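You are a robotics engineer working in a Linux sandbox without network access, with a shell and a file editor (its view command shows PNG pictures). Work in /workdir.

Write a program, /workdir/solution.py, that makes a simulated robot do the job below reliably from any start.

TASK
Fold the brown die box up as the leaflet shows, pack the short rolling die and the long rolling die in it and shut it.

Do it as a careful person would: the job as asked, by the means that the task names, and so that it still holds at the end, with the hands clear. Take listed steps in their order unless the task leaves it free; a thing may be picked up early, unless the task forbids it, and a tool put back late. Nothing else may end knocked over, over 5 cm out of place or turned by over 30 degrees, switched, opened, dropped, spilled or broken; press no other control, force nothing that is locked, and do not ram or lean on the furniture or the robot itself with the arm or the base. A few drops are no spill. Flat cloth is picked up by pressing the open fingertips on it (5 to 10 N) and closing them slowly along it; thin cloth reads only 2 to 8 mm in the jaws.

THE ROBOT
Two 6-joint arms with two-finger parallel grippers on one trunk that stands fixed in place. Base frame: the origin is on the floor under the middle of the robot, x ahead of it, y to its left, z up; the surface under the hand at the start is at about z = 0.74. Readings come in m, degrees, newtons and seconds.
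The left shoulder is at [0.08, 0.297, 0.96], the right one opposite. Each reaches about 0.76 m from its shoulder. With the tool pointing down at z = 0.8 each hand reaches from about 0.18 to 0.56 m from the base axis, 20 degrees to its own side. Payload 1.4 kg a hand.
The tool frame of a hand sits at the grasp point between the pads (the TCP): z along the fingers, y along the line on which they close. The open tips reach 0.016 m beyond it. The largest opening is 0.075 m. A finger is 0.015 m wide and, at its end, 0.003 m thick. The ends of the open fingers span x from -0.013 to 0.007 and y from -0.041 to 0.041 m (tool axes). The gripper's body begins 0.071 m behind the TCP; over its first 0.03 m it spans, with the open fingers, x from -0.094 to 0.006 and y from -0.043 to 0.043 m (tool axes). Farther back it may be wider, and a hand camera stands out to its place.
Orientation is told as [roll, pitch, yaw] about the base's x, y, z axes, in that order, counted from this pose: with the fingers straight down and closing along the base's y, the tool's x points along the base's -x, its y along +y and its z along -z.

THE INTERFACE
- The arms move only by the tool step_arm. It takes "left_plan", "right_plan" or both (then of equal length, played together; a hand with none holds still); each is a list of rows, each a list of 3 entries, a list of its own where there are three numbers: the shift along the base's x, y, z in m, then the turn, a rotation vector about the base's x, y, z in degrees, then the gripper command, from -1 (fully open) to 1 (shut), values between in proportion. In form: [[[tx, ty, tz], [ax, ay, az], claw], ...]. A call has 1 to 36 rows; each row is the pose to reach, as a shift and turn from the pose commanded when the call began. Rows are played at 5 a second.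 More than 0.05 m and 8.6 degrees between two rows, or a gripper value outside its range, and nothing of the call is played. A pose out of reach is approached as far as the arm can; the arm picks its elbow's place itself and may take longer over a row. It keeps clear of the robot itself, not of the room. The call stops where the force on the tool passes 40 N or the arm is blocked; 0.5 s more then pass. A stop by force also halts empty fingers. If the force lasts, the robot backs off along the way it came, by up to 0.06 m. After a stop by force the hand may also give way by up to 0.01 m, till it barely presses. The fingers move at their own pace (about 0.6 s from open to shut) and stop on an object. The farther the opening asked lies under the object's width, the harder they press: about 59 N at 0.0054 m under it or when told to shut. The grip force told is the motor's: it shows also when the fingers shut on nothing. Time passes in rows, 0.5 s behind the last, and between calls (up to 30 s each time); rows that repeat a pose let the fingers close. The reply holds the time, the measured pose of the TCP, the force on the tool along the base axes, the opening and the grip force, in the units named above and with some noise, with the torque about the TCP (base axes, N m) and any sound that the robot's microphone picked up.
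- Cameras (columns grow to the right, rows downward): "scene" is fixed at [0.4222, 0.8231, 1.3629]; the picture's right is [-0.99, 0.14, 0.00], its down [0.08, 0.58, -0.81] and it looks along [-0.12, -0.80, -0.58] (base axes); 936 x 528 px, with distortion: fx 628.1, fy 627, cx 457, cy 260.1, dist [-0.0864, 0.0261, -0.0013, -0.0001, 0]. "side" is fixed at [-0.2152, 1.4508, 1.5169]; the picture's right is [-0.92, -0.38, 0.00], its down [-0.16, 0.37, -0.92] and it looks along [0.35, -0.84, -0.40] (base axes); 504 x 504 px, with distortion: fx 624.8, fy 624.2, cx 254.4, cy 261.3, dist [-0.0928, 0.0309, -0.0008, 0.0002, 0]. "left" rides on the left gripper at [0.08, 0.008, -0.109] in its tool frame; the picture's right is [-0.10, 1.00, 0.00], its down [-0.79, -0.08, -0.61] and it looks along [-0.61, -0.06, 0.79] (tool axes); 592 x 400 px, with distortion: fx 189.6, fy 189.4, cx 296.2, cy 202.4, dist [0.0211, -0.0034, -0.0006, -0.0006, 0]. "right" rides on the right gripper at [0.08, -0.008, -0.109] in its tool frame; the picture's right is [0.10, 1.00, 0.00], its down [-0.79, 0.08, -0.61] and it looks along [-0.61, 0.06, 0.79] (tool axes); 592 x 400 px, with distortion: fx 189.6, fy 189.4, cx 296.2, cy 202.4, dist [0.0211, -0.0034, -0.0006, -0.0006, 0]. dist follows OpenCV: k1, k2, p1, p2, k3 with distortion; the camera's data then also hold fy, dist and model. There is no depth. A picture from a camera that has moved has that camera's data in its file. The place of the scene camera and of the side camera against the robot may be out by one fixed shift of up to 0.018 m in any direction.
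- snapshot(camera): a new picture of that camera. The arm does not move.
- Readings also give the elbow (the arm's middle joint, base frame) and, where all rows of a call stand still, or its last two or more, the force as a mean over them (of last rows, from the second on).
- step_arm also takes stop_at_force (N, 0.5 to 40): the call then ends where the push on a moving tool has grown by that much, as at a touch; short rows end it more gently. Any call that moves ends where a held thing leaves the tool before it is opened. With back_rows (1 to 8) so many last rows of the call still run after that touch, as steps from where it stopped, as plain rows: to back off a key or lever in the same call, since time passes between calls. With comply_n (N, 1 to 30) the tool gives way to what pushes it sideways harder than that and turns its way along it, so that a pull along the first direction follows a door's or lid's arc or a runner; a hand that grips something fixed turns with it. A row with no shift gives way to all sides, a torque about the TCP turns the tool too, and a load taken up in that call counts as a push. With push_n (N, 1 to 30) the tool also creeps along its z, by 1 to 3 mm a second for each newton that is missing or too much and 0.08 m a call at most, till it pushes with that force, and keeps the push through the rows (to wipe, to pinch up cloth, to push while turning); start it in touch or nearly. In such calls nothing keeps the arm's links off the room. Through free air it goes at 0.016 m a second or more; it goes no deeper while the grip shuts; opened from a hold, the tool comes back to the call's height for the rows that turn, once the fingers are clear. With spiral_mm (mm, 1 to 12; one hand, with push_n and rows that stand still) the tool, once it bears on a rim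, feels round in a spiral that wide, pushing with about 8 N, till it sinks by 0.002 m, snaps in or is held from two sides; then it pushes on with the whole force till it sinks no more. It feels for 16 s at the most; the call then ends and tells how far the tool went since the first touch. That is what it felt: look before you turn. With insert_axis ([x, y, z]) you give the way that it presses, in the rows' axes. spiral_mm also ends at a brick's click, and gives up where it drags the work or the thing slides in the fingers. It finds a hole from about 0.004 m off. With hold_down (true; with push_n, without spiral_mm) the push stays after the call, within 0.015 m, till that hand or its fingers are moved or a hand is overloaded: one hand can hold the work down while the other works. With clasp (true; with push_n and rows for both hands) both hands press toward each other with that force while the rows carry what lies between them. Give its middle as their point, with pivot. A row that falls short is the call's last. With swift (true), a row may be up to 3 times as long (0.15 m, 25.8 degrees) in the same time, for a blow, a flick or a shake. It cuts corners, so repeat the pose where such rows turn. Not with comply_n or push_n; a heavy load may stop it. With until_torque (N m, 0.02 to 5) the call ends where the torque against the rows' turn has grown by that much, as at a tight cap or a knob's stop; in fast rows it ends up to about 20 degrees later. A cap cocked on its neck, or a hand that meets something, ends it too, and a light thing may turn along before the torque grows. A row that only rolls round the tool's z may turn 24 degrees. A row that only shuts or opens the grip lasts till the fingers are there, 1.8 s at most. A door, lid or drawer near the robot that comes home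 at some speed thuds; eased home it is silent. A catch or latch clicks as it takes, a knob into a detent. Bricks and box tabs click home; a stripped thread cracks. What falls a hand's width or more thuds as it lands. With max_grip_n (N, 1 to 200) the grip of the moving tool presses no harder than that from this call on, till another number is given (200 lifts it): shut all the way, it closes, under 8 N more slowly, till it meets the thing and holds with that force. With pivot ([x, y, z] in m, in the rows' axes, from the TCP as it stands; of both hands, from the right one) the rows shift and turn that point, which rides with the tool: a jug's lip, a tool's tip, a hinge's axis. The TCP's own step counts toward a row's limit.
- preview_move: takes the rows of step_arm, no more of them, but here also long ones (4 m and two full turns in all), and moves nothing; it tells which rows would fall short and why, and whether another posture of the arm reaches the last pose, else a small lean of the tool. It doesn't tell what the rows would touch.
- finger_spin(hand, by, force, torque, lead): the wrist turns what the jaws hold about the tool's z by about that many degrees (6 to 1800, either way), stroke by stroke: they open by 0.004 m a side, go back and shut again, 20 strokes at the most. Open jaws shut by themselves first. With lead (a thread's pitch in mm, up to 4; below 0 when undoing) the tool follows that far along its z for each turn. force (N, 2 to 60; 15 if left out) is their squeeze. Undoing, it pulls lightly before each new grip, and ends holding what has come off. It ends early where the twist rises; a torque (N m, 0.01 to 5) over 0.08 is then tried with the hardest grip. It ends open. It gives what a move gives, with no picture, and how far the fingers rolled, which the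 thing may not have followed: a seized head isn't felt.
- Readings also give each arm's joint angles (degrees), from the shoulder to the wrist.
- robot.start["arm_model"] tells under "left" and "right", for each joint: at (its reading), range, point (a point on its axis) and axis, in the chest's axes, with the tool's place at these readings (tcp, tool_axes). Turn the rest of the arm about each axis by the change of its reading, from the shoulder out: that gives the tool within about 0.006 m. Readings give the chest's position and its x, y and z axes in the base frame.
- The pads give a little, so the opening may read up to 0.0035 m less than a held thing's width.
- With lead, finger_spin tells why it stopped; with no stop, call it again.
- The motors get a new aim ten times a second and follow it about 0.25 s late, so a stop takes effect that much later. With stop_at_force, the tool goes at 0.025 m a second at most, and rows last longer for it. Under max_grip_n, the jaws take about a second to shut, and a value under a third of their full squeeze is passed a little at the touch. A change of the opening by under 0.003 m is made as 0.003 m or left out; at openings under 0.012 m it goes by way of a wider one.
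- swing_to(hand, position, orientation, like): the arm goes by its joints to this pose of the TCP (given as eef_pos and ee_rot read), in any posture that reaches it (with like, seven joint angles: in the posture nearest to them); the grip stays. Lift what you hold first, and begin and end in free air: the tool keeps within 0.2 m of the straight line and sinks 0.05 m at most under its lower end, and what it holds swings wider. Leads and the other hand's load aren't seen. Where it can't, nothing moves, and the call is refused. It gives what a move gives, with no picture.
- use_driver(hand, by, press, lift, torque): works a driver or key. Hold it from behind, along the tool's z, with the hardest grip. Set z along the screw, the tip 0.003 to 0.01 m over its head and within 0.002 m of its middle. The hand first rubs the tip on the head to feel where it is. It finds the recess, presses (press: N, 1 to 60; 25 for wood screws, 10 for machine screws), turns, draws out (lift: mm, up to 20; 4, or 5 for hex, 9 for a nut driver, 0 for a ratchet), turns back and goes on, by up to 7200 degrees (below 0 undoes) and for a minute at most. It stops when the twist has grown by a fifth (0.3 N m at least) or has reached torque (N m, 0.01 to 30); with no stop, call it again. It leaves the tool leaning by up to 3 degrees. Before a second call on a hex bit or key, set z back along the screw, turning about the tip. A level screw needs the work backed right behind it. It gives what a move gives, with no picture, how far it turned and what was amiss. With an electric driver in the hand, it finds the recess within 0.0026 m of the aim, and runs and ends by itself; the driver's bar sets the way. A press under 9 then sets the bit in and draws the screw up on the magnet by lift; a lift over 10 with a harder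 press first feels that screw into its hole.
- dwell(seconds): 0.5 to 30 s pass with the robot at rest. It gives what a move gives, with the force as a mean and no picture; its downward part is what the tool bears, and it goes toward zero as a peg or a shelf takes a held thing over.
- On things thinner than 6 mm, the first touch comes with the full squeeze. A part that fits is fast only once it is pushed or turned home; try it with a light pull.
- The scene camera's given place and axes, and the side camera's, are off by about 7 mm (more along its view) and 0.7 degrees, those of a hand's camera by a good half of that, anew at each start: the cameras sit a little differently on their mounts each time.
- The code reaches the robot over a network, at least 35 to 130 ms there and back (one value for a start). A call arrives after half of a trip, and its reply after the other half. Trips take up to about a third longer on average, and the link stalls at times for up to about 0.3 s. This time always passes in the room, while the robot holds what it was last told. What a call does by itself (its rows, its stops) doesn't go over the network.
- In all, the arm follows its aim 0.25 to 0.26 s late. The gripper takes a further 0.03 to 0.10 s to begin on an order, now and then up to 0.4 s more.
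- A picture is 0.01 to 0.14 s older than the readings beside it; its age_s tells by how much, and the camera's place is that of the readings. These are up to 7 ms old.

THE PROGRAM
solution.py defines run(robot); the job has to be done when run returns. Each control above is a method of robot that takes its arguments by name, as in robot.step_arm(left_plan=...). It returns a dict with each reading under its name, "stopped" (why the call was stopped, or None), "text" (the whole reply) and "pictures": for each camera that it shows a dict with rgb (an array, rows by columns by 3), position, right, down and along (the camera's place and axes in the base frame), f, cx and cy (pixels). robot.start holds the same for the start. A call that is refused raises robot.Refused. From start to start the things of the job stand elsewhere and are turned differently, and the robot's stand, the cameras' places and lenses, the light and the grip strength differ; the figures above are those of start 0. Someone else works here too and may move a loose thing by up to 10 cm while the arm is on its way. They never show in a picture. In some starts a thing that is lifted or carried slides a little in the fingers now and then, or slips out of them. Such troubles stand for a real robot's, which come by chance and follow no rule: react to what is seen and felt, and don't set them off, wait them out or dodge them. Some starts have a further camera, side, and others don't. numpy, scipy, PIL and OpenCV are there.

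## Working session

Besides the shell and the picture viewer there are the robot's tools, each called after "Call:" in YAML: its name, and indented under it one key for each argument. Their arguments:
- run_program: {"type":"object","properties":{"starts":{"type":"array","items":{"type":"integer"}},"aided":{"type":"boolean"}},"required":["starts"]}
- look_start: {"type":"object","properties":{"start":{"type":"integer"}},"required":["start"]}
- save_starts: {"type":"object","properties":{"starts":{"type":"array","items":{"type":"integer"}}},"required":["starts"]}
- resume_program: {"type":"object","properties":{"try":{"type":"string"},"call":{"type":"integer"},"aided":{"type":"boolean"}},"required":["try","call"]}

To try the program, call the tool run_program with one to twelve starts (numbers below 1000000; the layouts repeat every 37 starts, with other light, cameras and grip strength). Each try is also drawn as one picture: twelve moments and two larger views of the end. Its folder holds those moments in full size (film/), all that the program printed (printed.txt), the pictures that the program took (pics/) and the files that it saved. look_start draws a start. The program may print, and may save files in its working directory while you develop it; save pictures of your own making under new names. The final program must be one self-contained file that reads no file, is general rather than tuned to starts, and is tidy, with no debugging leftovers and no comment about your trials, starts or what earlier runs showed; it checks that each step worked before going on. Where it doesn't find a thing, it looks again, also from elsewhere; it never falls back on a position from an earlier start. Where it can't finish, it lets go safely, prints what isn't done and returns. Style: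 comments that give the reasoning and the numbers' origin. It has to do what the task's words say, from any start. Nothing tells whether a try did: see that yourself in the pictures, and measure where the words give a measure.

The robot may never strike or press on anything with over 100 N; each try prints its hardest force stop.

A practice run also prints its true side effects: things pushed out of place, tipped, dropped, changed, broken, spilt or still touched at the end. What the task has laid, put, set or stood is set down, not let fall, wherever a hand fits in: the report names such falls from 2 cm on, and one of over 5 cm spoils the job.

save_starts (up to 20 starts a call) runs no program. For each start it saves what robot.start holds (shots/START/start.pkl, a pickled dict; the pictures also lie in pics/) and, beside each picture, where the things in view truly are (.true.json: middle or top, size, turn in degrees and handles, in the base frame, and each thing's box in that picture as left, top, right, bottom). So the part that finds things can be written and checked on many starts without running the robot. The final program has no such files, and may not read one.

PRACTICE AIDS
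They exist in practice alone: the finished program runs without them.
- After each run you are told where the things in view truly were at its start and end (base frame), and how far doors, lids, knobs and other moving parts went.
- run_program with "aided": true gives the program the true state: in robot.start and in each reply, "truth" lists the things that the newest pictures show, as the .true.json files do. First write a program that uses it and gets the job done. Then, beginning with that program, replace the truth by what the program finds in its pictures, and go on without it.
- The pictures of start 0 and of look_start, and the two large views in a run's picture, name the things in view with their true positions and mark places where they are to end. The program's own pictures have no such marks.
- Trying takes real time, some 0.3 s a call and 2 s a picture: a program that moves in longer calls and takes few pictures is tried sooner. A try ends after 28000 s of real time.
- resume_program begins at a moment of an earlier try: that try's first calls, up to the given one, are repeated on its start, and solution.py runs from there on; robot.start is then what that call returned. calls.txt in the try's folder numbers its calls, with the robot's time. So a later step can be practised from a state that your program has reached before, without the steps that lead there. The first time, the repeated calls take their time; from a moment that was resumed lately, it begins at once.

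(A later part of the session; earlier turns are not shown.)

```bash
cd /workdir && cat src/70_fold.py; cat src/dev.py; cat mk.py
```

```text
# ------------------------------------------------------------------- folding

# A crease springs back to about 0.6 of the angle that it is held at, and takes some 2.5 s to set. So a panel
# that is to stand at 90 degrees is folded to about 150 and held there. A wall's crease resists with 0.2 N m.

class Folding(Preparing):
    """The leaflet's steps. Most are worked in the bench's y-z plane, where `spoke` gives a panel's way."""

    def prise(self, arm, hold, name, foot, length, end):
        """Get a flat panel off the table from this arm's side while the other hand presses at `hold()`. Its crease
        lies `foot` from the middle of the base; it is lifted to the angle `end` and comes to rest at some 20 degrees."""
        k, holder, r = arm.side, self.other(arm), length - 1

        def edge(angle, r, inward=0.0, lift=0.0, gap=32):
            """The outer finger's pad against the cut edge."""
            return self.bench.aim(vec(0, k * foot, 0) + r * spoke(k, angle), rpy(-12 * k), gap, k,
                                  lift * spoke(k, angle + 90) - inward * spoke(k, angle))

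        self.approach(lambda: [(holder, up(hold(), 80)), (arm, up(edge(0, r + 40, gap=OPEN), 80))], bent=[name])
        self.press(holder, hold())
        held = holder.aim
        # The holding hand takes up what friction on the table may not.
        braced = held._replace(force=held.force + self.bench.R @ vec(0, 4.5 * k, 0))
        for _ in range(4):
            if self.angle(name) > 12:
                return
            # No finger gets under card that lies flat. But a pad that is pressed against the edge with 10 N lifts
            # it by friction. The tip first feels for the table, so that it meets the edge at its full height.
            # If the edge slips off, it stays raised a little, and that gives the next go a better hold.
            self.move((arm, up(edge(0, r + 13), 20)))
            self.move((arm, edge(0, r + 12), edge(0, r + 12, 1, -4), edge(0, r, 3.5, -3), edge(0, r, 10, -2)),
                      (holder, braced), step=4)
            self.move((arm, *[edge(a, r, np.interp(a, [25, 52], [10, 5.3]), min(4, 0.21 * a))
                              for a in np.linspace(0, end, 14)[1:]]), step=8)
            self.wait(4)
            self.move((arm, edge(34, r, 2), up(edge(0, r + 13), 30), up(edge(0, r + 17, gap=0), 33)),
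                      (holder, held), step=6)
            self.note({name: 22})
            self.look(arm, bent=[name])
        expect(self.angle(name) > 12, "the card does not come off the table")

    def fold_side(self, arm):
        """A side stops at 142 degrees, where its ears meet the front and back walls, and springs back to 83."""
        k, name = arm.side, SIDES[int(arm.side * cos(self.box.state["yaw"]) < 0)]

        def behind(angle, share=0.0, r=43):
            """Shut fingertips on the outer face, with a share of the 3.5 N that bend the crease from there."""
            point = vec(0, k * (HALF_V + 4 * sin(angle)), CARD / 2 - 2 * cos(angle)) + r * spoke(k, angle)
            return self.bench.aim(point, rpy(-k * np.interp(angle, [30, 90], [40, 25])),
                                  force=3.5 * share * spoke(k, angle + 90))

        self.prise(arm, lambda: self.pressing(0, -30 * k, rpy(25 * k)), name, HALF_V, WALL, 45)
        low = min(self.angle(name) / 3, 8)
        self.move((arm, up(behind(low, r=68), 25)))
        self.move((arm, behind(low, r=66), behind(low + 1), *[behind(a, (a - 8) / 32) for a in range(16, 41, 8)],
                   *[behind(a, 1) for a in range(46, 149, 6)]), step=6)
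        self.wait(8)
        self.move((arm, *[behind(a, np.interp(a, [89, 148], [0, 0.85])) for a in np.linspace(143, 67, 8)],
                   up(behind(59, r=63), 40)), step=8)
        self.note({name: 83})
        self.release()
        self.look(*self.arms, bent=[name])
        expect(self.angle(name) > 72, "it springs back to %.0f degrees" % self.angle(name))

    def swivel(self, goal):
        """Take the tray by one of its sides to where its front wall lies under the right hand."""
        for _ in range(3):
            swing = wrap(goal.yaw - self.box.state["yaw"])
            if apart(self.box.frame, goal) < 20 and abs(swing) < 8:
                return
            arm = self.right if abs(self.box.state["yaw"] % 360 - 180) > 80 else self.left
            self.release()
            self.withdraw(self.other(arm))
            self.clamp_side(arm)
            self.carry(goal)
            self.release()
            self.look(arm)
        raise Trouble("the tray does not get to its stand")

    def hold_tray(self):
        """The left hand presses the tray down, leaning out of the right wrist's way."""
        def hold(y):
            return self.pressing(-5, y, rpy(-30, -8, 20), 18)

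        if self.holder is None:
            self.approach(lambda: [(self.left, up(hold(60), 110))])
            self.move((self.left, up(hold(35), 70)))
            self.press(self.left, hold(35))

    def fold_ear(self, arm, far):
        """The right hand folds the front ears, the left one the back ears; far is 1 for the far one, else -1.
        One finger sweeps the ear round its upright crease. It starts low, with its tip leading, or it would tip
        the side over and jam the ear on the wall below. Toward the end the other finger backs the side."""
        k, side = arm.side, "right" if far > 0 else "left"
        name = side + (" front ear" if arm is self.right else " back ear")

        def view():
            return [(arm, self.bench.aim((0, 90 * k, 120), rpy(0, -30, -90 * k), OPEN))]

        def at(angle, push=0.0, above=0):
            along, outward = vec(-far * sin(angle), k * cos(angle), 0), vec(far * cos(angle), k * sin(angle), 0)
            r, height, tilt = (np.interp(angle, [40, 70], ends) for ends in ((42, 36), (18, 28), (9, 0)))
            point = r * along + 1.5 * outward + vec(far * np.interp(angle, [70, 110], [6, 0]), 5.4 * k, height + above)
            return foot.aim(point, rot("y", far * tilt) @ rpy(0, -40, -90 * k),
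                            np.interp(angle, [40, 70, 95, 125], [0, 50, 50, 1.5 - far * point[0]]), -k * far,
                            -push * outward * vec(np.interp(angle, [95, 125], [1, 0]), 1, 0))

        if arm is self.right:
            self.swivel(STANDS[name])
            self.withdraw(*[arm] * (self.holder is None))
            self.hold_tray()
        else:
            self.clamp_front()
            self.carry(STANDS[name])
        self.approach(view, bent=[name])
        if self.angle(name) > 72:
            return
        foot = self.bench.at((far * HALF_V, k * WALL, CARD / 2), rot("y", far * (90 - self.angle(side + " side"))))
        self.travel((arm, at(-25, above=60)), height=75)
        self.move((arm, at(-25), *[at(a, np.interp(a, [0, 20, 90], [0, 3, 2])) for a in np.linspace(-15, 152, 24)]), step=6)
        self.wait(6)
        self.move((arm, *[at(a) for a in np.linspace(142, 70, 8)], *[up(drawn(at(70), 8), h) for h in (0, 45)]), step=8)
        self.note({name: 86})
        self.approach(view, bent=[name])
        expect(self.angle(name) > 72, "the %s stands at only %.0f degrees" % (name, self.angle(name)))

    def prise_front(self):
        """The left hand holds the front wall down from between the ears, so that it is the inner wall that rises."""
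        self.swivel(BENCH)
        self.withdraw(self.right)
        self.release()
        self.prise(self.right, lambda: self.pressing(0, -HALF_U - 18, rpy(0, -43, -90), 15), "top", HALF_U + WALL, 56, 52)
        self.release()

    def on_front(self, front, curl, r):
        """A point of the card that far beyond the front wall's top crease, with the wall raised and that crease bent."""
        return vec(-5, -HALF_U, CARD / 2) + WALL * spoke(-1, front) + r * spoke(-1, front + curl)

    def outer_pad(self, point, tilt, gap, force=(0, 0, 0)):
        return self.bench.aim(point, rpy(tilt), gap, -1, force)

    def curl_front(self):
        """Break in the crease at the top of the front wall; once the wall stands, a push on a straight inner wall
        would only bend both over. The next crease, 7 mm further on, may be the weaker one, so the fingers splint it:
        their tips reach 4 mm across it."""
        arm, seen = self.right, (self.angle("front"), self.angle("top"))

        def point(front, curl, r):
            """The hand comes from the robot's side, where nothing stands."""
            return self.on_front(front, curl, r) - vec(0.5 * r, 0, 0)

        def below(front, curl, r):
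            """The open fingers astride the card, the outer one 10 mm from it."""
            return self.outer_pad(point(front, curl, r) + 10 * spoke(-1, front + curl - 90),
                                  90 - max(front + curl, 36), np.interp(r, [0, 40], [20, 45]))

        def at(front, curl, r=2.5, lift=0.0, gap=0):
            """A lift comes with a push toward the wall's foot, so that the tray does not tip."""
            return self.bench.aim(point(front, curl, r), rpy(90 - front - curl), gap,
                                  force=lift * spoke(-1, front + 90) - max(lift, 0) / 2 * spoke(-1, front))

        def lift(curls, r):
            """Held at 53 degrees, the wall comes to rest at 30, well off the table."""
            self.move((arm, *[at(a, curl, r, 4) for a, curl in zip(np.linspace(8, 53, 7), np.linspace(*curls, 7))]), step=6)
            self.wait(5)
            self.check_grip(arm)
            self.move((arm, at(42, curls[1], r, 1), at(31, curls[1], r), at(31, curls[1], r, gap=24)), step=8)

        # The pads would stick if they had to slide in under the card, so it is first lifted by its end.
        self.move((arm, below(*seen, 75)))
        self.clamp(arm, below(*seen, 40), at(seen[0] + 4, max(seen[1], 32 - seen[0]), 33, 1, 8), step=6)
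        lift((30, 7), 33)
        self.move((arm, at(31, 7, 6, gap=24)), step=6)
        self.strive((arm, at(31, 7, gap=24), -self.bench.R @ spoke(-1, 38), -4, 4))
        self.clamp(arm, arm.aim)
        self.move((arm, *[at(np.interp(a, [30, 90], [31, 0]), a, lift=np.interp(a, [30, 90], [0, -6]))
                          for a in np.linspace(20, 116, 15)]), step=6)
        self.wait(7)
        self.move((arm, at(0, 95, lift=-2), at(0, 70)), step=6)
        lift((68, 60), 2.5)
        self.move((arm, below(31, 64, 25)), step=8)

    def raise_front(self):
        """Raise the front wall against the ears, roll the inner wall over them and pinch its tabs into their slots."""
        arm, foot, outer_pad = self.right, self.on_front(0, 0, -WALL), self.outer_pad

        def on_inner(curl, r):
            """A point on the inner wall's outer face, with the two creases above it bent by so much together.
            The first of them takes most of that."""
            return self.on_front(89, min(0.85 * curl, 90), 6.8) + r * spoke(-1, 89 + curl) + CARD / 2 * spoke(-1, curl)

        def locked():
            """Each of the two tabs clicks as it goes home, and nothing else does."""
            if self.heard.count("click") < 2:
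                return False
            self.note({"front": 90, "top": 84, "inner": 96, "left front ear": 90, "right front ear": 90,
                       "left side": 89, "right side": 89})
            return True

        if locked():
            return
        self.swivel(BENCH)
        self.approach(lambda: [(arm, outer_pad(foot + vec(0, -110, 110), 20, OPEN))], height=110, bent=[("front", "top")])
        self.hold_tray()
        if self.angle("front") < 20 or self.angle("top") < 45:
            self.curl_front()
        self.move((arm, outer_pad(foot + 75 * spoke(-1, 38), 20, 50), outer_pad(foot + 75 * spoke(-1, 14), 40, 45),
                   *[outer_pad(foot + 44 * spoke(-1, a) + 2 * spoke(-1, a - 90), np.interp(a, [60, 87], [40, 56]),
                               np.interp(a, [20, 50], [40, 73]), np.interp(a, [20, 45], [0, 4]) * spoke(-1, a + 90))
                     for a in np.linspace(16, 87, 12)]), step=6)

        def roll(curl):
            """The inner finger comes over the inner wall's edge and draws it down; the outer one stays on the
            front wall, no higher than 38 mm."""
            point = on_inner(curl, np.interp(curl, [45, 100], [32, 39]))
            width = point[1] + HALF_U + 2
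            tilt = max(0, heading((width, point[2] - 38)))
            force = 0, np.interp(curl, [60, 100], [2.5, 1.5]), -np.interp(curl, [55, 70, 90, 120, 140], [0, 5, 8, 8, 5])
            return self.bench.aim(point, rpy(tilt), width / cos(tilt), 1, force)

        def pinch(height, gap, lift=0.0, push=0.0):
            return outer_pad(foot + vec(0, -2, height), 0, gap, (0, push, lift))

        self.move((arm, *[roll(curl) for curl in np.linspace(42, 140, 18)]), step=5)
        # The tabs find their slots when the wall is pinched near its foot and not pressed down.
        self.move((arm, pinch(14.5, 34, -4, 1.5), pinch(8.5, 24, -6), pinch(3.5, 22, -9), pinch(5.5, 22),
                   pinch(6.5, 14, 1), pinch(6.5, 0, 1), pinch(6.5, 0, 1)), step=4)
        self.wait(1)
        self.move((arm, pinch(6.5, 15), pinch(6.5, 15)), max_grip_n=8)
        for grip in 14, 20, 26:
            if locked():
                break
            # Under a light grip the pads slide down the wall, and the inner one drags the tabs home.
            self.move((arm, pinch(30, 16)), step=6)
            self.move((arm, *[pinch(30, 0)] * 4), max_grip_n=grip)
            self.move((arm, pinch(30, 0, -14), pinch(6.5, 0, -21)), step=3)
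            self.move((arm, pinch(6.5, 0), pinch(6.5, 15), pinch(6.5, 15)), step=6, max_grip_n=8)
        self.move((arm, pinch(6.5, 30), pinch(78, 30)), step=8, max_grip_n=200)
        expect(locked(), "the tabs have not clicked home")

    def behind_back(self, angle, r, push=0.0, tilt=56):
        """Shut fingertips on the outside of the back wall, or of what hangs on it."""
        point = vec(-5, HALF_U, CARD / 2) + r * spoke(1, angle) + 3 * spoke(1, angle - 90)
        return self.bench.aim(point, rpy(-tilt), force=push * spoke(1, angle + 90))

    def raise_back(self):
        """The back wall stands up against its ears, and springs half way back. Only a push near its foot
        bends its own crease rather than the lid's."""
        arm, at = self.left, self.behind_back
        self.clamp_front()
        self.carry(STANDS["back"])
        self.approach(lambda: [(arm, up(at(3, 235), 60))], height=self.overhead(), bent=[("back", "lid")])
        # The right hand tips the box, so that a finger gets under.
        level = self.right.aim
        self.move((self.right, swung(level, self.bench.world((0, -58, 0)), 7 * self.bench.R[:, 0])), (arm, at(3, 225)), step=6)
        if self.angle("back") + self.angle("lid") + self.angle("flap") < 35:
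            # The fingertips lift the flap over the gripper's body and go down again to the wall, whichever of the
            # two creases has given.
            self.move((arm, at(3, 178), at(14, 175, 1), at(30, 175, 1, 62), at(45, 160, 1.3, 72), at(61, 118, 1.7, 72),
                       at(52, 89, 1, 70), at(36, 68, 0, 63), at(24, 50)), step=12)
        else:
            self.move((arm, at(8, 110), at(12, 62), at(24, 50)), step=10)
        self.move((arm, at(35, 47, 3), at(45, 45, 4), *[at(a, 45, 5) for a in (55, 65, 75, 82, 88)]),
                  (self.right, level, level._replace(force=level.force + 3 * self.bench.R[:, 1])), step=6)
        self.wait(7)
        self.move((arm, at(75, 45, 3), at(55, 45), at(30, 60), at(20, 120), at(25, 230)), (self.right, level), step=14)
        self.note({"back": 45, "lid": 25})
        self.approach(lambda: [(arm, arm.lookout)], bent=[("back", "lid")])
        expect(self.angle("back") > 32, "the back wall stands at only %.0f degrees" % self.angle("back"))

    def fold_wing(self, side):
        """The left hand clamps the wing from the flap's end and rolls it over."""
        arm, k, name = self.left, SIDE[side], side + " wing"

        def at(angle, gap=0, out=0, low=0.0, w=0):
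            """`low` straightens the lid, so that the wrist can roll far enough."""
            box = self.box.but({name: angle, "back": np.interp(low, [0, 1], [self.angle("back"), 42]),
                                "lid": np.interp(low, [0, 1], [self.angle("lid"), 6])})
            return drawn(box.grip(name, (174, 97 * k, w), 180 + 20 * k, k, gap), out)

        self.clamp_front()
        self.carry(STANDS[name])
        self.approach(lambda: [(arm, at(32, 55, 55, w=-10))], height=200, bent=[("back", "lid"), name])
        start = max(32, self.angle(name))
        self.move((arm, at(start, 55, 55, w=-10), at(start, 55, w=-10)), step=12)
        self.clamp(arm, at(start))
        # At 154 degrees the finger is wedged between wing and lid. A wing has to end at 87 or more to get
        # past the box's side, so it is given the time to set fully.
        self.move((arm, *[at(a, low=(a - start) / 50) for a in np.linspace(start + 8, 154, 11)]), step=10)
        self.wait(13)
        self.check_grip(arm)
        self.move((arm, *[at(a, low=1) for a in np.linspace(144, 92, 5)], at(92, 30, low=1), at(92, 30, 70, 1)), step=10)
        self.note({name: 90, "back": 40, "lid": 12})
        self.look(arm, bent=[("back", "lid"), name])
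        expect(self.angle(name) > 78, "the %s stands at only %.0f degrees" % (name, self.angle(name)))

    def fold_flap(self):
        """The left hand clamps the flap by its end. To roll it over, the wrist needs the lid brought low."""
        arm = self.left

        def at(back, lid, flap, gap=0, out=0):
            return self.box.but({"back": back, "lid": lid, "flap": flap}).grip("flap", (232 + out, 0, 0), 180, -1, gap)

        def angles():
            return self.angle("back"), self.angle("lid"), self.angle("flap")

        self.clamp_front()
        self.carry(STANDS["flap"])
        self.approach(lambda: [(arm, at(*angles(), OPEN, 60))], height=220, bent=[("back", "lid"), "flap"])
        back, lid, flap = angles()
        self.clamp(arm, at(back, lid, flap, 40, 60), at(back, lid, flap, 40))
        self.move((arm, *[at(np.interp(t, [0, 0.77], [back, 2]), np.interp(t, [0, 0.77], [lid, 12]),
                             flap + t * (110 - flap)) for t in np.linspace(0.1, 1, 10)]), step=10)
        self.wait(5)
        self.check_grip(arm)
        self.move((arm, at(16, 16, 64), at(16, 16, 64, 30), at(16, 16, 64, 30, 50)), step=10)
        self.note({"back": 16, "lid": 16, "flap": 64})
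        self.look(arm, bent=[("back", "lid"), "flap"])
        expect(self.angle("flap") > 48, "the flap stands at only %.0f degrees" % self.angle("flap"))
# ---- development layer
import pickle,sys,re,time,zlib,builtins
LOG=open('log.txt','w')
def log(*a): builtins.print(*[np.round(x,1).tolist() if isinstance(x,(np.ndarray,float)) else x for x in a],file=LOG,flush=True)
def print(*a): log('!!',*a); builtins.print(*a)
SH={'left side':'Ls','right side':'Rs','left front ear':'Lf','right front ear':'Rf','left back ear':'Lb','right back ear':'Rb','front wall':'F','wall top':'T','inner wall':'I','back wall':'B','lid':'Lid','left lid wing':'Lw','right lid wing':'Rw','lid flap':'Fl'}
MINE={k.replace('lid ','').replace(' wall','').replace('wall ',''):v for k,v in SH.items()}
def dump(job):
    P=lambda a: tuple(a) if isinstance(a,Aim) else a
    return pickle.dumps(dict(arms=[{k:P(v) for k,v in a.__dict__.items()} for a in job.arms],scene=job.eyes.scene,box=job.box and job.box.state,
        holder=job.holder and job.holder.name,dies=[d.state for d in job.dies],free=None if job.free is None else zlib.compress(job.free.tobytes()),
        place=job.place and (*job.place.p[:2],job.place.yaw),sightings=[(s.arm and s.arm.name,*s[1:]) for s in job.eyes.sightings],places=job.eyes.places,extra={k:v for k,v in job.__dict__.items() if k in('heard',)}))
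def caller():
    f=sys._getframe(2); names=[]
    while f:
        if f.f_code.co_name not in('call','send','play','<lambda>','move','wait','take','<listcomp>','strive','work','go','run','traced','timed','<module>','look','locate','approach','step','wrapped'): names.append(f.f_code.co_name+':'+str(f.f_lineno-f.f_code.co_firstlineno))
        if f.f_code.co_name=='work': break
        f=f.f_back
    return names[0] if names else '?'
class Link:
    """logs every call"""
    def __init__(s,r): s.r=r; s.start=r.start; s.n=0; s.th={}; s.job=None; s.step=None; s.prev={}; s.note(r.start); s.Refused=r.Refused; s.out=open('rec.pkl','wb'); s.dry=type(r).__name__=='Fake'; s.last=None
    def note(s,r):
        for t in r.get('truth',[]): s.th[t['name']]=t
        s.fresh={t['name'] for t in r.get('truth',[])}
    def ang(s,k): return s.th['brown die box '+{v:k for k,v in SH.items()}[k]]['now']
    def box(s):
        b=s.th['brown die box']; return Box(b['centre'][0]*1000,b['centre'][1]*1000,b['yaw']+90).but({m:s.ang(v) for m,v in MINE.items() if 'brown die box '+{v:k for k,v in SH.items()}[v] in s.th})
    def state(s,full=False):
        if 'brown die box' not in s.th: return ''
        b=s.th['brown die box']; now={v:(round(s.ang(v)),) for k,v in SH.items() if 'brown die box '+k in s.th}
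        now['@']=(*np.round(np.array(b['centre'])*1000-[0,0,741]),wrap(b['yaw']+90),b['tilt'])
        for k in('short','long'):
            d=s.th.get(k+' rolling die')
            if d: now[k]=(*np.round(np.array(d['centre'])*1000-[0,0,748]),(d['yaw']+90)%180-90,d['tilt'])
        ch={k:v for k,v in now.items() if full or abs(np.array(v)-s.prev.get(k,0)).max()>1.6}; s.prev.update(ch)
        return ' '.join(k+'='+','.join('%d'%round(x) for x in v) for k,v in ch.items())
    def errors(s,B):
        if 'brown die box' not in s.th: return ' '.join('%s=%.0f'%(MINE.get(k,k),v) for k,v in B.state.items() if abs(v)>3)
        T=s.box().state; return ' '.join('%s%+.0f'%(MINE.get(k,k),wrap(B.state[k]-T[k])) for k in B.state if abs(wrap(B.state[k]-T[k]))>(2.5 if k in('x','y','yaw') else 4.5))
    def flush(s):
        if s.last: s.last['job']=dump(s.job); s.last['step']=s.step; pickle.dump(s.last,s.out); s.out.flush(); s.last=None
    def __getattr__(s,name):
        def call(**k):
            s.flush(); tag=caller()
            r=getattr(s.r,name)(**k); s.n+=1; s.note(r); b=s.job
            e=dict(n=s.n,name=name,tag=tag,th=dict(s.th),fresh=s.fresh,r={k:v for k,v in r.items() if k not in('pictures','text','truth')})
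            if name=='snapshot': e['cam']=k['camera']; e['pic']={**r['pictures'][k['camera']],'rgb':None}
            elif name!='preview_move':
                o=[]
                for a in b.arms:
                    a.read(r)
                    if a.name+'_plan' in k:
                        d=np.round(a.where().p-a.aim.p)
                        if abs(d).max()>3.5 and len(k[a.name+'_plan'])<36: o.append('%s%d,%d,%d'%(a.name[0],*d))
                        if .7<a.gap<72 and abs(a.gap-a.aim.gap)>1.5 and len(k[a.name+'_plan'])<36: o.append('g%.1f'%a.gap)
                x=[l.replace('; the commanded pose is now the measured one','').replace('stopped in ','')[:130] for l in r['text'].split('\n') if l and not re.match('(left|right)(_| joints)|chest|t:|truth|stops so',l)]
                log(s.n,tag,*o,s.state(),*x)
            s.last=e
            return r
        return call
def setup(robot):
    global STATE
    L=Link(robot)
    if STATE: STATE=STATE[0][1] if L.dry else min(STATE,key=lambda s:abs(s[0]-np.r_[robot.start['t']/1000,robot.start['left_eef_pos'],robot.start['right_eef_pos']]).sum())[1]
    if STATE: L.start={**robot.start,'pictures':pickle.loads(STATE)[3]}
    for p in L.start['pictures'].values(): p.setdefault('rgb',np.zeros((9,9,3)))
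    j=L.job=Job(L); first=0
    if STATE:
        L.n,th,d,_,first=pickle.loads(STATE); L.th={**th,**L.th}; d=pickle.loads(d); A={a.name:a for a in j.arms}
        for a,e in zip(j.arms,d['arms']): a.__dict__.update({k:v for k,v in e.items() if k not in('rest','lookout')}); a.aim=Aim(*a.aim); a.command=Aim(*a.command) if len(a.command)==4 else Aim(*a.command,a.aim.gap,np.zeros(3))
        j.eyes.scene=d['scene']; j.box=Box(0,0,0).but(d['box']); j.holder=A.get(d['holder']); j.dies=[Die(0,0,0,0).but(v) for v in d['dies']]
        j.free=np.frombuffer(zlib.decompress(d['free']),np.uint8).reshape(GRID.shape[:2]); j.place=Frame(*d['place']); j.eyes.places=d['places']; j.eyes.sightings=[Sighting(A.get(s[0]),*s[1:]) for s in d['sightings']]; j.__dict__.update(d['extra'])
    else: pickle.dump({c:{k:v for k,v in p.items() if k!='rgb'} for c,p in robot.start['pictures'].items()},open('cams.pkl','wb'))
    return L,j,first
_play=Robot.play
def play(s,rows,**k): s.link.flush(); _play(s,rows,**k)
Robot.play=play
_fit=fit; FITS=[]
def fit(*a,**k): r=_fit(*a,**k); FITS.append(r); return r
_look=Handling.locate
def look(s,a,bent,loose):
    n=len(FITS)
    try: return _look(s,a,bent,loose)
    finally:
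        f=max([f for f in FITS[n:] if f.points>=FITS[n].points],key=lambda f:f.points-2*f.strays,default=None)
        if f: log('   look %d/%d'%(f.points,f.strays)+''.join('*%d/%d'%(g.points,g.strays) for g in FITS[n:] if len(FITS)-n>2),s.link.errors(s.box),*[x.name[0]+str(x.nudge.round().astype(int).tolist()).replace(' ','') for x in a if abs(x.nudge).max()>2])
Handling.locate=look
_survey=Preparing.survey
def survey(s,views):
    n=len(FITS)
    try: return _survey(s,views)
    finally: log('   survey',*['%d/%d'%(f.points,f.strays) for f in FITS[n:]],s.link.errors(s.box),*[len(a.tip_errors) for a in s.arms])
Preparing.survey=survey
_follow=Preparing.follow
def follow(s,die,arm):
    r=_follow(s,die,arm); log('   die',die_error(s.link,die)); return r
Preparing.follow=follow
def die_error(L,die):
    T=[t for n,t in L.th.items() if 'rolling' in n]
    if not T: return die.frame.p[:2].round().tolist()
    t=min(T,key=lambda t:np.linalg.norm(np.array(t['centre'][:2])*1000-die.frame.p[:2]))
    return '%s %+d,%+d %+d L%d'%(t['name'][:5],*(die.frame.p[:2]-np.array(t['centre'][:2])*1000).round(),(die.state['yaw']-t['yaw']+90)%180-90,die.state['length'])
class Stop(Exception): pass
def run(robot):
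    L,j,first=setup(robot); fails=[0]
    if L.dry: robot.patch(globals(),L,j)
    def wrapped(i,what,f):
        def step():
            L.step=i; L.flush(); L.step=None; log('#',i,what,'t=%d'%j.reply['t'])
            try: f()
            except Trouble as e:
                fails[0]+=1
                if fails[0]>FAILS: log('!! STOP',e); L.snapshot(camera='scene'); raise Stop(e)
                raise
            if i==0: log('   dies',*[die_error(L,d) for d in j.dies],'place',j.place.p[:2],j.place.yaw)
        return what,step
    try:
        u=j.work([wrapped(i,*s) for i,s in enumerate(j.steps())][first:LAST+1]); L.step=None if u else LAST+1; log('END',u,L.state(True))
    except Stop: pass
    finally: L.flush()
SPLIT={}; SNAP={}
_send=Robot.send
def send(s,poses,options):
    tag=caller_of(); n=SPLIT.get(tag,SPLIT.get(tag.split(':')[0],36))
    r=_send(s,{a:r[:n] for a,r in poses.items()},options)
    if n<36:
        log('      at',*[(a.name[0],s.bench.local(a.where().p).round().astype(int).tolist(),round(a.gap)) for a in poses])
        for c in SNAP.get(tag,()): s.link.snapshot(camera=c)
    return r
def caller_of(): return caller()
Robot.send=send

_curl=Folding.curl_front
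def curl(s): _curl(s); log('   curled',s.link.state(True)[20:70]); s.link.snapshot(camera='right'); s.link.snapshot(camera='scene')
Folding.curl_front=curl
"""python3 mk.py [last=N] [fails=N] [RUN_startN STEP] [extra.py] | final"""
import sys,pickle,glob,re,os
def recs(r):
    d=sorted(glob.glob('/workdir/runs/%s*'%(r if '_' in r else '%03d_'%int(r))))[0]; f=open(d+'/rec.pkl','rb'); o=[]
    try:
        while 1: o.append(pickle.load(f))
    except EOFError: return d,o
if __name__=='__main__':
    opt=dict(last=99,fails=2); opt.update({a.split('=')[0]:int(a.split('=')[1]) for a in sys.argv[1:] if '=' in a})
    extra=[a for a in sys.argv[1:] if a.endswith('.py')]; pos=[a for a in sys.argv[1:] if '=' not in a and not a.endswith('.py')]
    core='\n\n'.join(open(f).read() for f in sorted(glob.glob('src/[0-9]*.py'))); st=None
    if pos==['final']: open('solution.py','w').write(core); sys.exit()
    for run,step in zip(pos[::2],pos[1::2]):
        step,_,new=step.partition(':'); step,_,k=step.partition('.'); d,rec=recs(run); r=[r for r in rec if r['step']==int(step)][int(k or 0)]; q=[x['r'] for x in rec if x['n']<=r['n'] and 'left_eef_pos' in x['r']][-1]
        cams=pickle.load(open(sorted(glob.glob('runs/*_start'+d.split('start')[1]+'/cams.pkl'))[-1],'rb'))
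        st=(st or [])+[([q['t']/1000,*q['left_eef_pos'],*q['right_eef_pos']],pickle.dumps((r['n'],r['th'],r['job'],cams,int(new or step))))]; print(d,'call',r['n'],r['tag'],r['name'])
    open('solution.py','w').write('STATE=%r; LAST=%d; FAILS=%d\n'%(st,opt['last'],opt['fails'])+core+''.join('\n\n'+open(f).read() for f in ['src/dev.py']+extra))
```

```bash
cd /workdir && cat lk.py; echo ------; cat vw.py; echo -----; ls runs/054_start1/pics | tail -24; for d in runs/054_start*; do echo $d $(sed -n '/^# 19/,$p' $d/log.txt | grep look | tail -1); done
```

```text
"""offline look: python3 lk.py RUN scene_call 'bent' -> v/a.png"""
from lib import *
import lib,zlib
class FL:
    class Refused(Exception): pass
    def __init__(s,st,pics): s.start=st; s.pics=pics
    def snapshot(s,camera): return {'pictures':{camera:s.pics[camera]}}
def job_at(run,n,o=None):
    o=o or recs(run); d,_=mk.recs(run); i=[e['n'] for e in o].index(n); k=i
    while 'pic' in o[k-1] and o[k-1]['cam']!='scene': k-=1
    pics={e['cam']:e['pic'] for e in o[k:i+1]}
    st=pickle.load(open('shots/%d/start.pkl'%(int(d.split('start')[1])%37),'rb'))
    cams=pickle.load(open(sorted(glob.glob('runs/*_start'+d.split('start')[1]+'/cams.pkl'))[-1],'rb'))
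    st={**st,'pictures':{c:{**p,'rgb':np.zeros((9,9,3))} for c,p in cams.items()}}
    j=Job(FL(st,pics)); D=pickle.loads(o[i-1]['job']); A={a.name:a for a in j.arms}
    for a,e in zip(j.arms,D['arms']): a.__dict__.update(e); a.aim=Aim(*a.aim)
    j.eyes.scene=D['scene']; j.box=Box(0,0,0).but(D['box']); j.dies=[Die(0,0,0,0).but(v) for v in D['dies']]
    return j,[A[c] for c in pics if c!='scene'],truebox(o[i]['th']) if 'brown die box' in o[i]['th'] else None,pics
def err(B,T): return ' '.join('%s%+.0f'%(k,wrap(B.state[k]-T.state[k])) for k in B.state if abs(wrap(B.state[k]-T.state[k]))>2.5) if T else str({k:round(v) for k,v in B.state.items()})
_fit=lib.fit; LAST=[]
def fit2(p,*a,**k): r=_fit(p,*a,**k); LAST.append([p,r,a[0]]); return r
lib.fit=fit2
if __name__=='__main__':
    j,arms,T,pics=job_at(sys.argv[1],int(sys.argv[2])); print('before',err(j.box,T))
    try: print(j.locate(arms,eval(sys.argv[3]),len(sys.argv)>4))
    except Trouble as e: print(e)
    for P,r,b0 in LAST: print('start',err(b0,T),'->',r.points,r.strays,err(r.thing,T))
    P,r,b0=max(LAST,key=lambda x:x[1].points-2*x[1].strays)
    ims=[draw(pics[p.arm.name if p.arm else 'scene'],p,r.thing) for p in P]; out=[]
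    for im,p in zip(ims,P):
        c=p.project(r.thing.frame.world((60,0,40)))*2; x,y=int(np.clip(c[0]-300,0,im.shape[1]-600)),int(np.clip(c[1]-300,0,im.shape[0]-600)); out.append(im[y:y+600,x:x+600])
    cv2.imwrite('v/a.png',np.hstack(out))
------
"""python3 vw.py RUN n1 n2 ... : pictures of these calls with the true (red) outline from the camera pose that the program used"""
from lib import *
o=recs(sys.argv[1]); ims=[]
for e in o:
    if str(e['n']) in sys.argv[2:] and 'pic' in e:
        im=e['pic']['rgb'][...,::-1]
        if e['cam']=='scene': im=im[60:460,180:772]
        im=im.copy(); cv2.putText(im,'%d %s'%(e['n'],e['cam']),(4,14),0,.5,(0,255,255),1); ims.append(im)
while len(ims)%2: ims.append(0*ims[0])
cv2.imwrite('v/a.png',np.vstack([np.hstack(ims[i:i+2]) for i in range(0,len(ims),2)]))
-----
354_scene.json
354_scene.png
361_right.json
361_right.png
363_right.json
363_right.png
364_scene.json
364_scene.png
403_right.json
403_right.png
404_left.json
404_left.png
405_scene.json
405_scene.png
415_right.json
415_right.png
416_scene.json
416_scene.png
452_right.json
452_right.png
453_left.json
453_left.png
454_scene.json
454_scene.png
runs/054_start0 look 543/5*533/4*533/4*543/5 x+4 Lid-5 Rw-5 r[0,-1,4]
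runs/054_start1 look 382/1 y-3 r[-1,-1,3]
runs/054_start10 look 470/1*468/1*470/1*470/1 x+3
runs/054_start12 look 500/5*490/6*469/5*500/5 x+3 y-4 Lid+18
runs/054_start13 look 525/2*524/2*525/2*524/2 Rw-5 r[0,-1,2]
runs/054_start15 look 463/2 x+5 r[-1,-1,4]
runs/054_start24 look 504/9*495/10*502/11*504/9 y-3 r[-1,-1,2]
runs/054_start31 look 472/4*466/2*467/2*472/4 Lid-5 Rw-9 r[0,-1,3]
runs/054_start5 look 512/3*474/7*476/5*512/3 y-4 Lid+16 l[2,1,2]
runs/054_start6 look 271/0*270/0*271/0*270/0 r[0,-1,3]
runs/054_start8 look 451/16*449/16*451/16*448/17 x+4 r[-1,1,2]
runs/054_start9 look 530/7*530/7*521/6*521/6 y-4
```

```bash
cd /workdir && python3 lk.py 054_start1 378 "[('back','lid'),'flap']" loose; cat lib.py | head -60; ls runs; cat runs/054_start1/calls.txt | tail -5
```

```text
before x+3 lid-3 left back ear-4 right wing+3 right back ear-4
1.535681222958267
start x+3 lid-3 left back ear-4 right wing+3 right back ear-4 -> 380 2 x+3 left back ear-3 right wing+3 right back ear-3
start x+3 lid-3 left back ear-4 right wing+3 right back ear-4 -> 380 2 x+3 left back ear-3 right wing+3 right back ear-3
start x+3 back+12 lid-13 left back ear-4 right wing+3 right back ear-4 -> 381 2 x+3 lid-11 left back ear-3 right wing+3 right back ear-3
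import glob,pickle,sys
exec(''.join(open(f).read()+'\n' for f in sorted(glob.glob('/workdir/src/[0-9]*.py'))))
SH={'left side':'Ls','right side':'Rs','left front ear':'Lf','right front ear':'Rf','left back ear':'Lb','right back ear':'Rb','front wall':'F','wall top':'T','inner wall':'I','back wall':'B','lid':'Lid','left lid wing':'Lw','right lid wing':'Rw','lid flap':'Fl'}
MINE={k:k.replace('lid ','').replace(' wall','').replace('wall ','') for k in SH}
import mk
def recs(r):
    d,o=mk.recs(r)
    for e in o:
        if 'pic' in e:
            f=glob.glob(d+'/pics/*_%s.png'%e['cam']); k=[x for x in o if x.get('cam')==e['cam']].index(e) if 0 else [x['n'] for x in o if x.get('cam')==e['cam']].index(e['n'])
            f=[x for x in sorted(f) if '/000_' not in x]; f=f[len(f)-sum(x.get('cam')==e['cam'] for x in o):]
            e['file']=f[k]; e['pic']['rgb']=cv2.imread(f[k])[...,::-1].copy()
    return o
def truebox(th):
    b=th['brown die box']; B=Box(b['centre'][0]*1000,b['centre'][1]*1000,b['yaw']+90)
    return B.but({m:th['brown die box '+k]['now'] for k,m in MINE.items() if 'brown die box '+k in th})
def draw(data,P,thing,S=2,reach=2):
    im=cv2.resize(data['rgb'][...,::-1].copy(),None,fx=S,fy=S,interpolation=cv2.INTER_CUBIC)
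    w,_=P.outline(thing)
    for x in P.project(w@np.vstack(thing.solids())): cv2.circle(im,tuple(((x+.5)*S-.5).round().astype(int).tolist()),1,(0,0,255),-1)
    for x in P.edges(thing,reach)[2]: cv2.circle(im,tuple(((x+.5)*S-.5).round().astype(int).tolist()),1,(255,255,0),-1)
    return im
003_start22
004_start0
005_start22
006_start22
007_start22
008_start22
009_start22
010_start22
011_start22
012_start22
013_start22
014_start22
015_start22
016_start22
017_start22
018_start22
019_start22
020_start1
020_start15
020_start22
020_start26
021_start22
021_start26
022_start22
023_start22
024_start22
025_start22
026_start22
027_start22
028_start22
029_start22
030_start22
031_start22
032_start22
033_start22
034_start22
035_start22
036_start22
037_start22
038_start22
039_start22
040_start0
040_start13
040_start18
040_start9
041_start9
042_start0
042_start13
042_start18
042_start9
043_start0
044_start0
045_start0
046_start0
047_start13
047_start18
047_start24
047_start31
047_start6
047_start9
048_start24
049_start18
050_start9
051_start11
051_start14
051_start17
051_start21
051_start24
051_start25
051_start26
051_start28
051_start29
051_start32
051_start35
051_start8
052_start14
053_start0
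053_start1
053_start2
053_start21
053_start24
053_start3
053_start31
053_start4
053_start5
053_start6
053_start7
053_start8
054_start0
054_start1
054_start10
054_start12
054_start13
054_start15
054_start24
054_start31
054_start5
054_start6
054_start8
054_start9
423 984.9 s dwell
424 985.0 s snapshot
425 985.0 s snapshot
426 985.1 s snapshot
427 989.1 s step_arm
```

View /workdir/v/a.png

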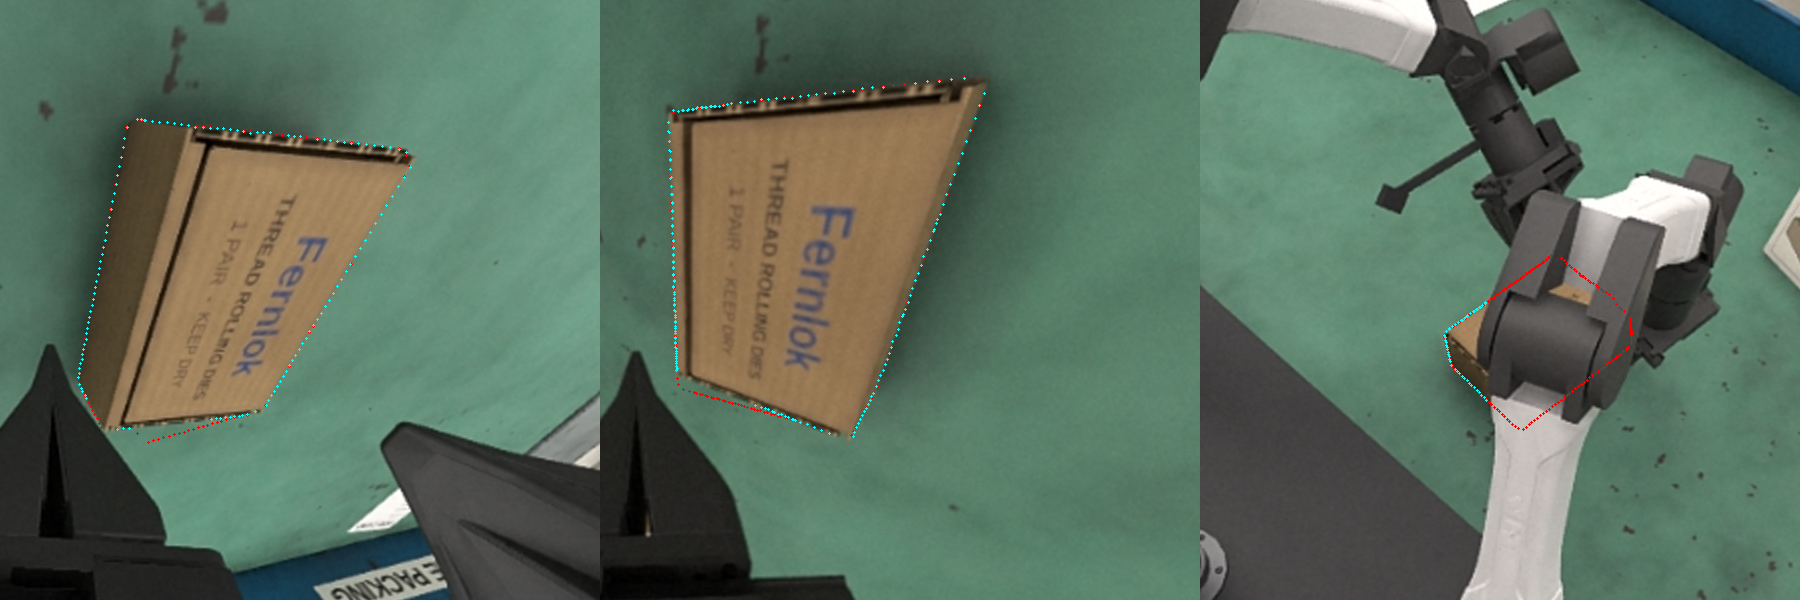

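```bash
cd /workdir && nproc; sed -n '/^# 17/,/^# 19/p' runs/054_start12/log.txt | cut -c1-200
```

```text
2
# 17 pack the short die t=787
318 carry:5 r-4,-1,-1 g8.6 @=389,8,1,91,0
319 release:7 
320 travel:2 
321 travel:2 
   die short -5,+0 +0 L62
323 travel:2 
324 clamp:3 g27.6 
325 pick:25 l-3,-1,-4 g27.6 short=424,440,28,0,0
326 travel:2 g27.6 short=362,23,83,0,1
   look 264/15*263/17*265/17*264/15 
329 pack:21 g27.6 short=366,32,9,0,1
330 lay:3 g27.6 short=365,33,3,0,1
331 lay:4 g27.9 Lb=88
332 lay:5 Lb=86 B=42 @=388,10,0,90,0 short=364,32,3,3,0
333 lay:6 
334 travel:2 
# 18 pack the long die t=824
336 travel:2 
337 travel:2 
339 travel:2 
   die long  +2,+3 +0 L78
343 travel:2 r0,1,-4 long=345,-441,0,0,0
344 clamp:3 r-4,0,-4 long=337,-465,0,0,0
!! Could not pack the long die: the right hand holds 0.0 mm, not 28.
345 free:8 
346 rise:1 
347 travel:2 
348 rest:4 
349 free:8 
350 rise:1 
351 travel:2 
352 rest:4 
# 18 pack the long die t=853
353 travel:2 
355 travel:2 
   die long  +2,+2 +2 L78
359 travel:2 
361 travel:2 
   die long  +1,+2 +3 L78
365 travel:2 
366 clamp:3 g27.7 long=336,-457,0,3,0
367 pick:25 g27.7 long=338,-457,29,3,1
368 travel:2 r-4,4,-4 g27.7 long=396,-4,80,0,2
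   look 251/22 x+3
371 pack:21 g27.7 long=400,-10,10,-1,2
372 lay:3 g27.7 long=399,-11,4,-1,2
373 lay:4 g28.1 
374 lay:5 @=390,6,0,87,0 short=366,31,3,2,0 long=399,-12,3,-1,0
375 lay:6 
376 travel:2 
!! Could not pack the long die: the die is not seen in the box.
378 free:8 
379 rise:1 
380 travel:2 
381 rest:4 
!! While backing off: the right hand does not reach [420.   9. 881.]
382 rise:1 
383 travel:2 
384 rest:4 
# 18 pack the long die t=900
385 travel:2 
387 travel:2 
   die long  +1,-3 +0 L78
!! Could not pack the long die: the die has got into the box.
391 free:8 
392 rise:1 
393 travel:2 
394 rest:4 
395 free:8 
396 rise:1 
397 travel:2 
398 rest:4 
# 18 pack the long die t=916
# 19 shut the lid t=916
```

```bash
cd /workdir && for s in 6 9 8; do echo == $s; grep -B8 -A1 'holds 0.0' runs/054_start$s/log.txt | cut -c1-200; done
```

```text
== 6
# 1 move the short die aside t=34
20 travel:2 
   die short +5,+2 +0 L68
22 travel:2 
23 clamp:3 g27.7 
24 pick:25 l-10,-2,-17 g27.7 short=620,408,12,34,3
25 travel:2 l155,-40,9 short=599,401,0,34,0 row 5 (left hand): the held thing left the tool
26 travel:2 
!! Could not move the short die aside: the left hand holds 0.0 mm, not 28.
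27 free:8 
== 9
   dies short +2,-4 +0 L63 long  +2,+1 -1 L81 place [395.0, 40.0] 0
# 1 move the short die aside t=45
23 travel:2 
   die short +1,-7 -1 L63
25 travel:2 
26 clamp:3 g27.6 short=248,87,0,52,0
27 pick:25 short=248,88,0,50,0 row 3 (left hand): the held thing left the tool
28 pick:25 
!! Could not move the short die aside: the left hand holds 0.0 mm, not 28.
29 free:8 
== 8
325 lay:6 
326 travel:2 
# 18 pack the long die t=821
328 travel:2 
329 travel:2 r-3,-1,-5 
   die long  -1,-5 -1 L75
331 travel:2 r-2,2,-5 long=382,-456,0,1,0
332 clamp:3 r-4,0,-2 long=386,-460,0,0,0
!! Could not pack the long die: the right hand holds 0.0 mm, not 28.
333 free:8 
```

```bash
cd /workdir && cat rd.py; grep -n 'long=' runs/054_start12/log.txt | cut -c1-160 | head -12; python3 rd.py 054_start12 336 345 right; grep -n 'long=' runs/054_start8/log.txt | cut -c1-160| head -12; python3 rd.py 054_start8 328 333 right; grep -i -E 'moved|someone|slip' runs/054_start{8,12}/*.txt | cut -c1-250 | head
```

```text
"""python3 rd.py RUN a b hand : readings"""
import sys,mk,numpy as np
_,o=mk.recs(sys.argv[1]); h=sys.argv[4]
for e in o:
    r=e['r']
    if int(sys.argv[2])<=e['n']<=int(sys.argv[3]) and h+'_eef_pos' in r: print(e['n'],e['tag'],(1000*np.array(r[h+'_eef_pos'])-[0,0,740]).round().astype(int).tolist(),np.round(r[h+'_ee_rot']).astype(int).tolist(),'F',np.round(r[h+'_wrist_force']).astype(int).tolist(),'g%.1f %.0fN'%(1000*r[h+'_finger_gap'],r[h+'_gripper_force']))
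2:1 travel:2 @=465,-78,0,-30,0 short=382,107,0,-16,0 long=502,-313,0,21,0
30:38 clamp:3 r-1,-4,-4 g27.7 long=499,-308,0,25,0
31:39 pick:25 r-4,-4,-10 g27.7 long=497,-308,24,25,1
32:40 travel:2 r-5,-2,-6 g27.7 long=353,-415,24,-1,1
33:41 lay:3 r-3,3,-5 g27.7 long=355,-411,1,0,1
290:343 travel:2 r0,1,-4 long=345,-441,0,0,0
291:344 clamp:3 r-4,0,-4 long=337,-465,0,0,0
309:366 clamp:3 g27.7 long=336,-457,0,3,0
310:367 pick:25 g27.7 long=338,-457,29,3,1
311:368 travel:2 r-4,4,-4 g27.7 long=396,-4,80,0,2
313:371 pack:21 g27.7 long=400,-10,10,-1,2
314:372 lay:3 g27.7 long=399,-11,4,-1,2
336 travel:2 [272, -369, 220] [-2, -1, -20] F [1, 0, -1] g74.6 0N
337 travel:2 [353, -422, 83] [-3, 0, 0] F [0, 0, 2] g74.6 0N
339 travel:2 [276, -367, 221] [-2, -2, -20] F [4, -3, 2] g74.6 0N
343 travel:2 [353, -406, 60] [-2, 0, 0] F [-1, -1, 2] g74.6 0N
344 clamp:3 [349, -408, 20] [-3, 0, 0] F [-1, 1, 2] g0.0 42N
345 free:8 [349, -408, 20] [-3, 0, 0] F [-2, 0, 2] g0.0 42N
2:1 travel:2 @=288,5,0,-37,0 short=249,253,0,-72,0 long=370,-251,0,5,0
30:35 pick:25 r0,-1,-4 g27.7 long=377,-250,29,5,1
31:36 travel:2 r-4,0,-6 g27.7 long=340,-411,22,0,1
32:37 lay:3 g27.7 long=341,-411,1,0,1
282:331 travel:2 r-2,2,-5 long=382,-456,0,1,0
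283:332 clamp:3 r-4,0,-2 long=386,-460,0,0,0
301:351 pick:25 r-1,1,-4 g27.7 long=389,-461,30,0,0
302:352 travel:2 r-4,1,-3 g27.7 long=400,-19,83,0,2
304:355 pack:21 g27.7 long=400,-24,11,0,2
305:356 lay:3 g27.7 long=400,-24,3,0,2
307:358 lay:5 @=388,-9,0,87,0 short=366,17,3,-1,0 long=401,-25,3,-2,0
353:END [] Ls=89 Rs=90 Lf=90 Rf=90 Lb=90 Rb=90 F=90 T=81 I=98 B=88 Lid=93 Lw=90 Rw=90 Fl=86 @=388,-10,0,86,0 short=366,16,3,-1,0 long=401,-26,3,-2,0
328 travel:2 [275, -368, 218] [1, 0, -22] F [0, 1, 0] g75.0 0N
329 travel:2 [333, -419, 78] [0, 1, -2] F [-1, 0, 3] g75.0 0N
331 travel:2 [334, -409, 58] [1, 0, -4] F [-4, 0, 2] g75.0 0N
332 clamp:3 [332, -412, 20] [0, 1, -3] F [1, 0, 2] g0.0 43N
333 free:8 [331, -412, 20] [0, 1, -3] F [1, 0, 2] g0.0 43N
```

```bash
cd /workdir && python3 vw.py 054_start12 338 340 341 342 354 377
```

```text
(no output)
```

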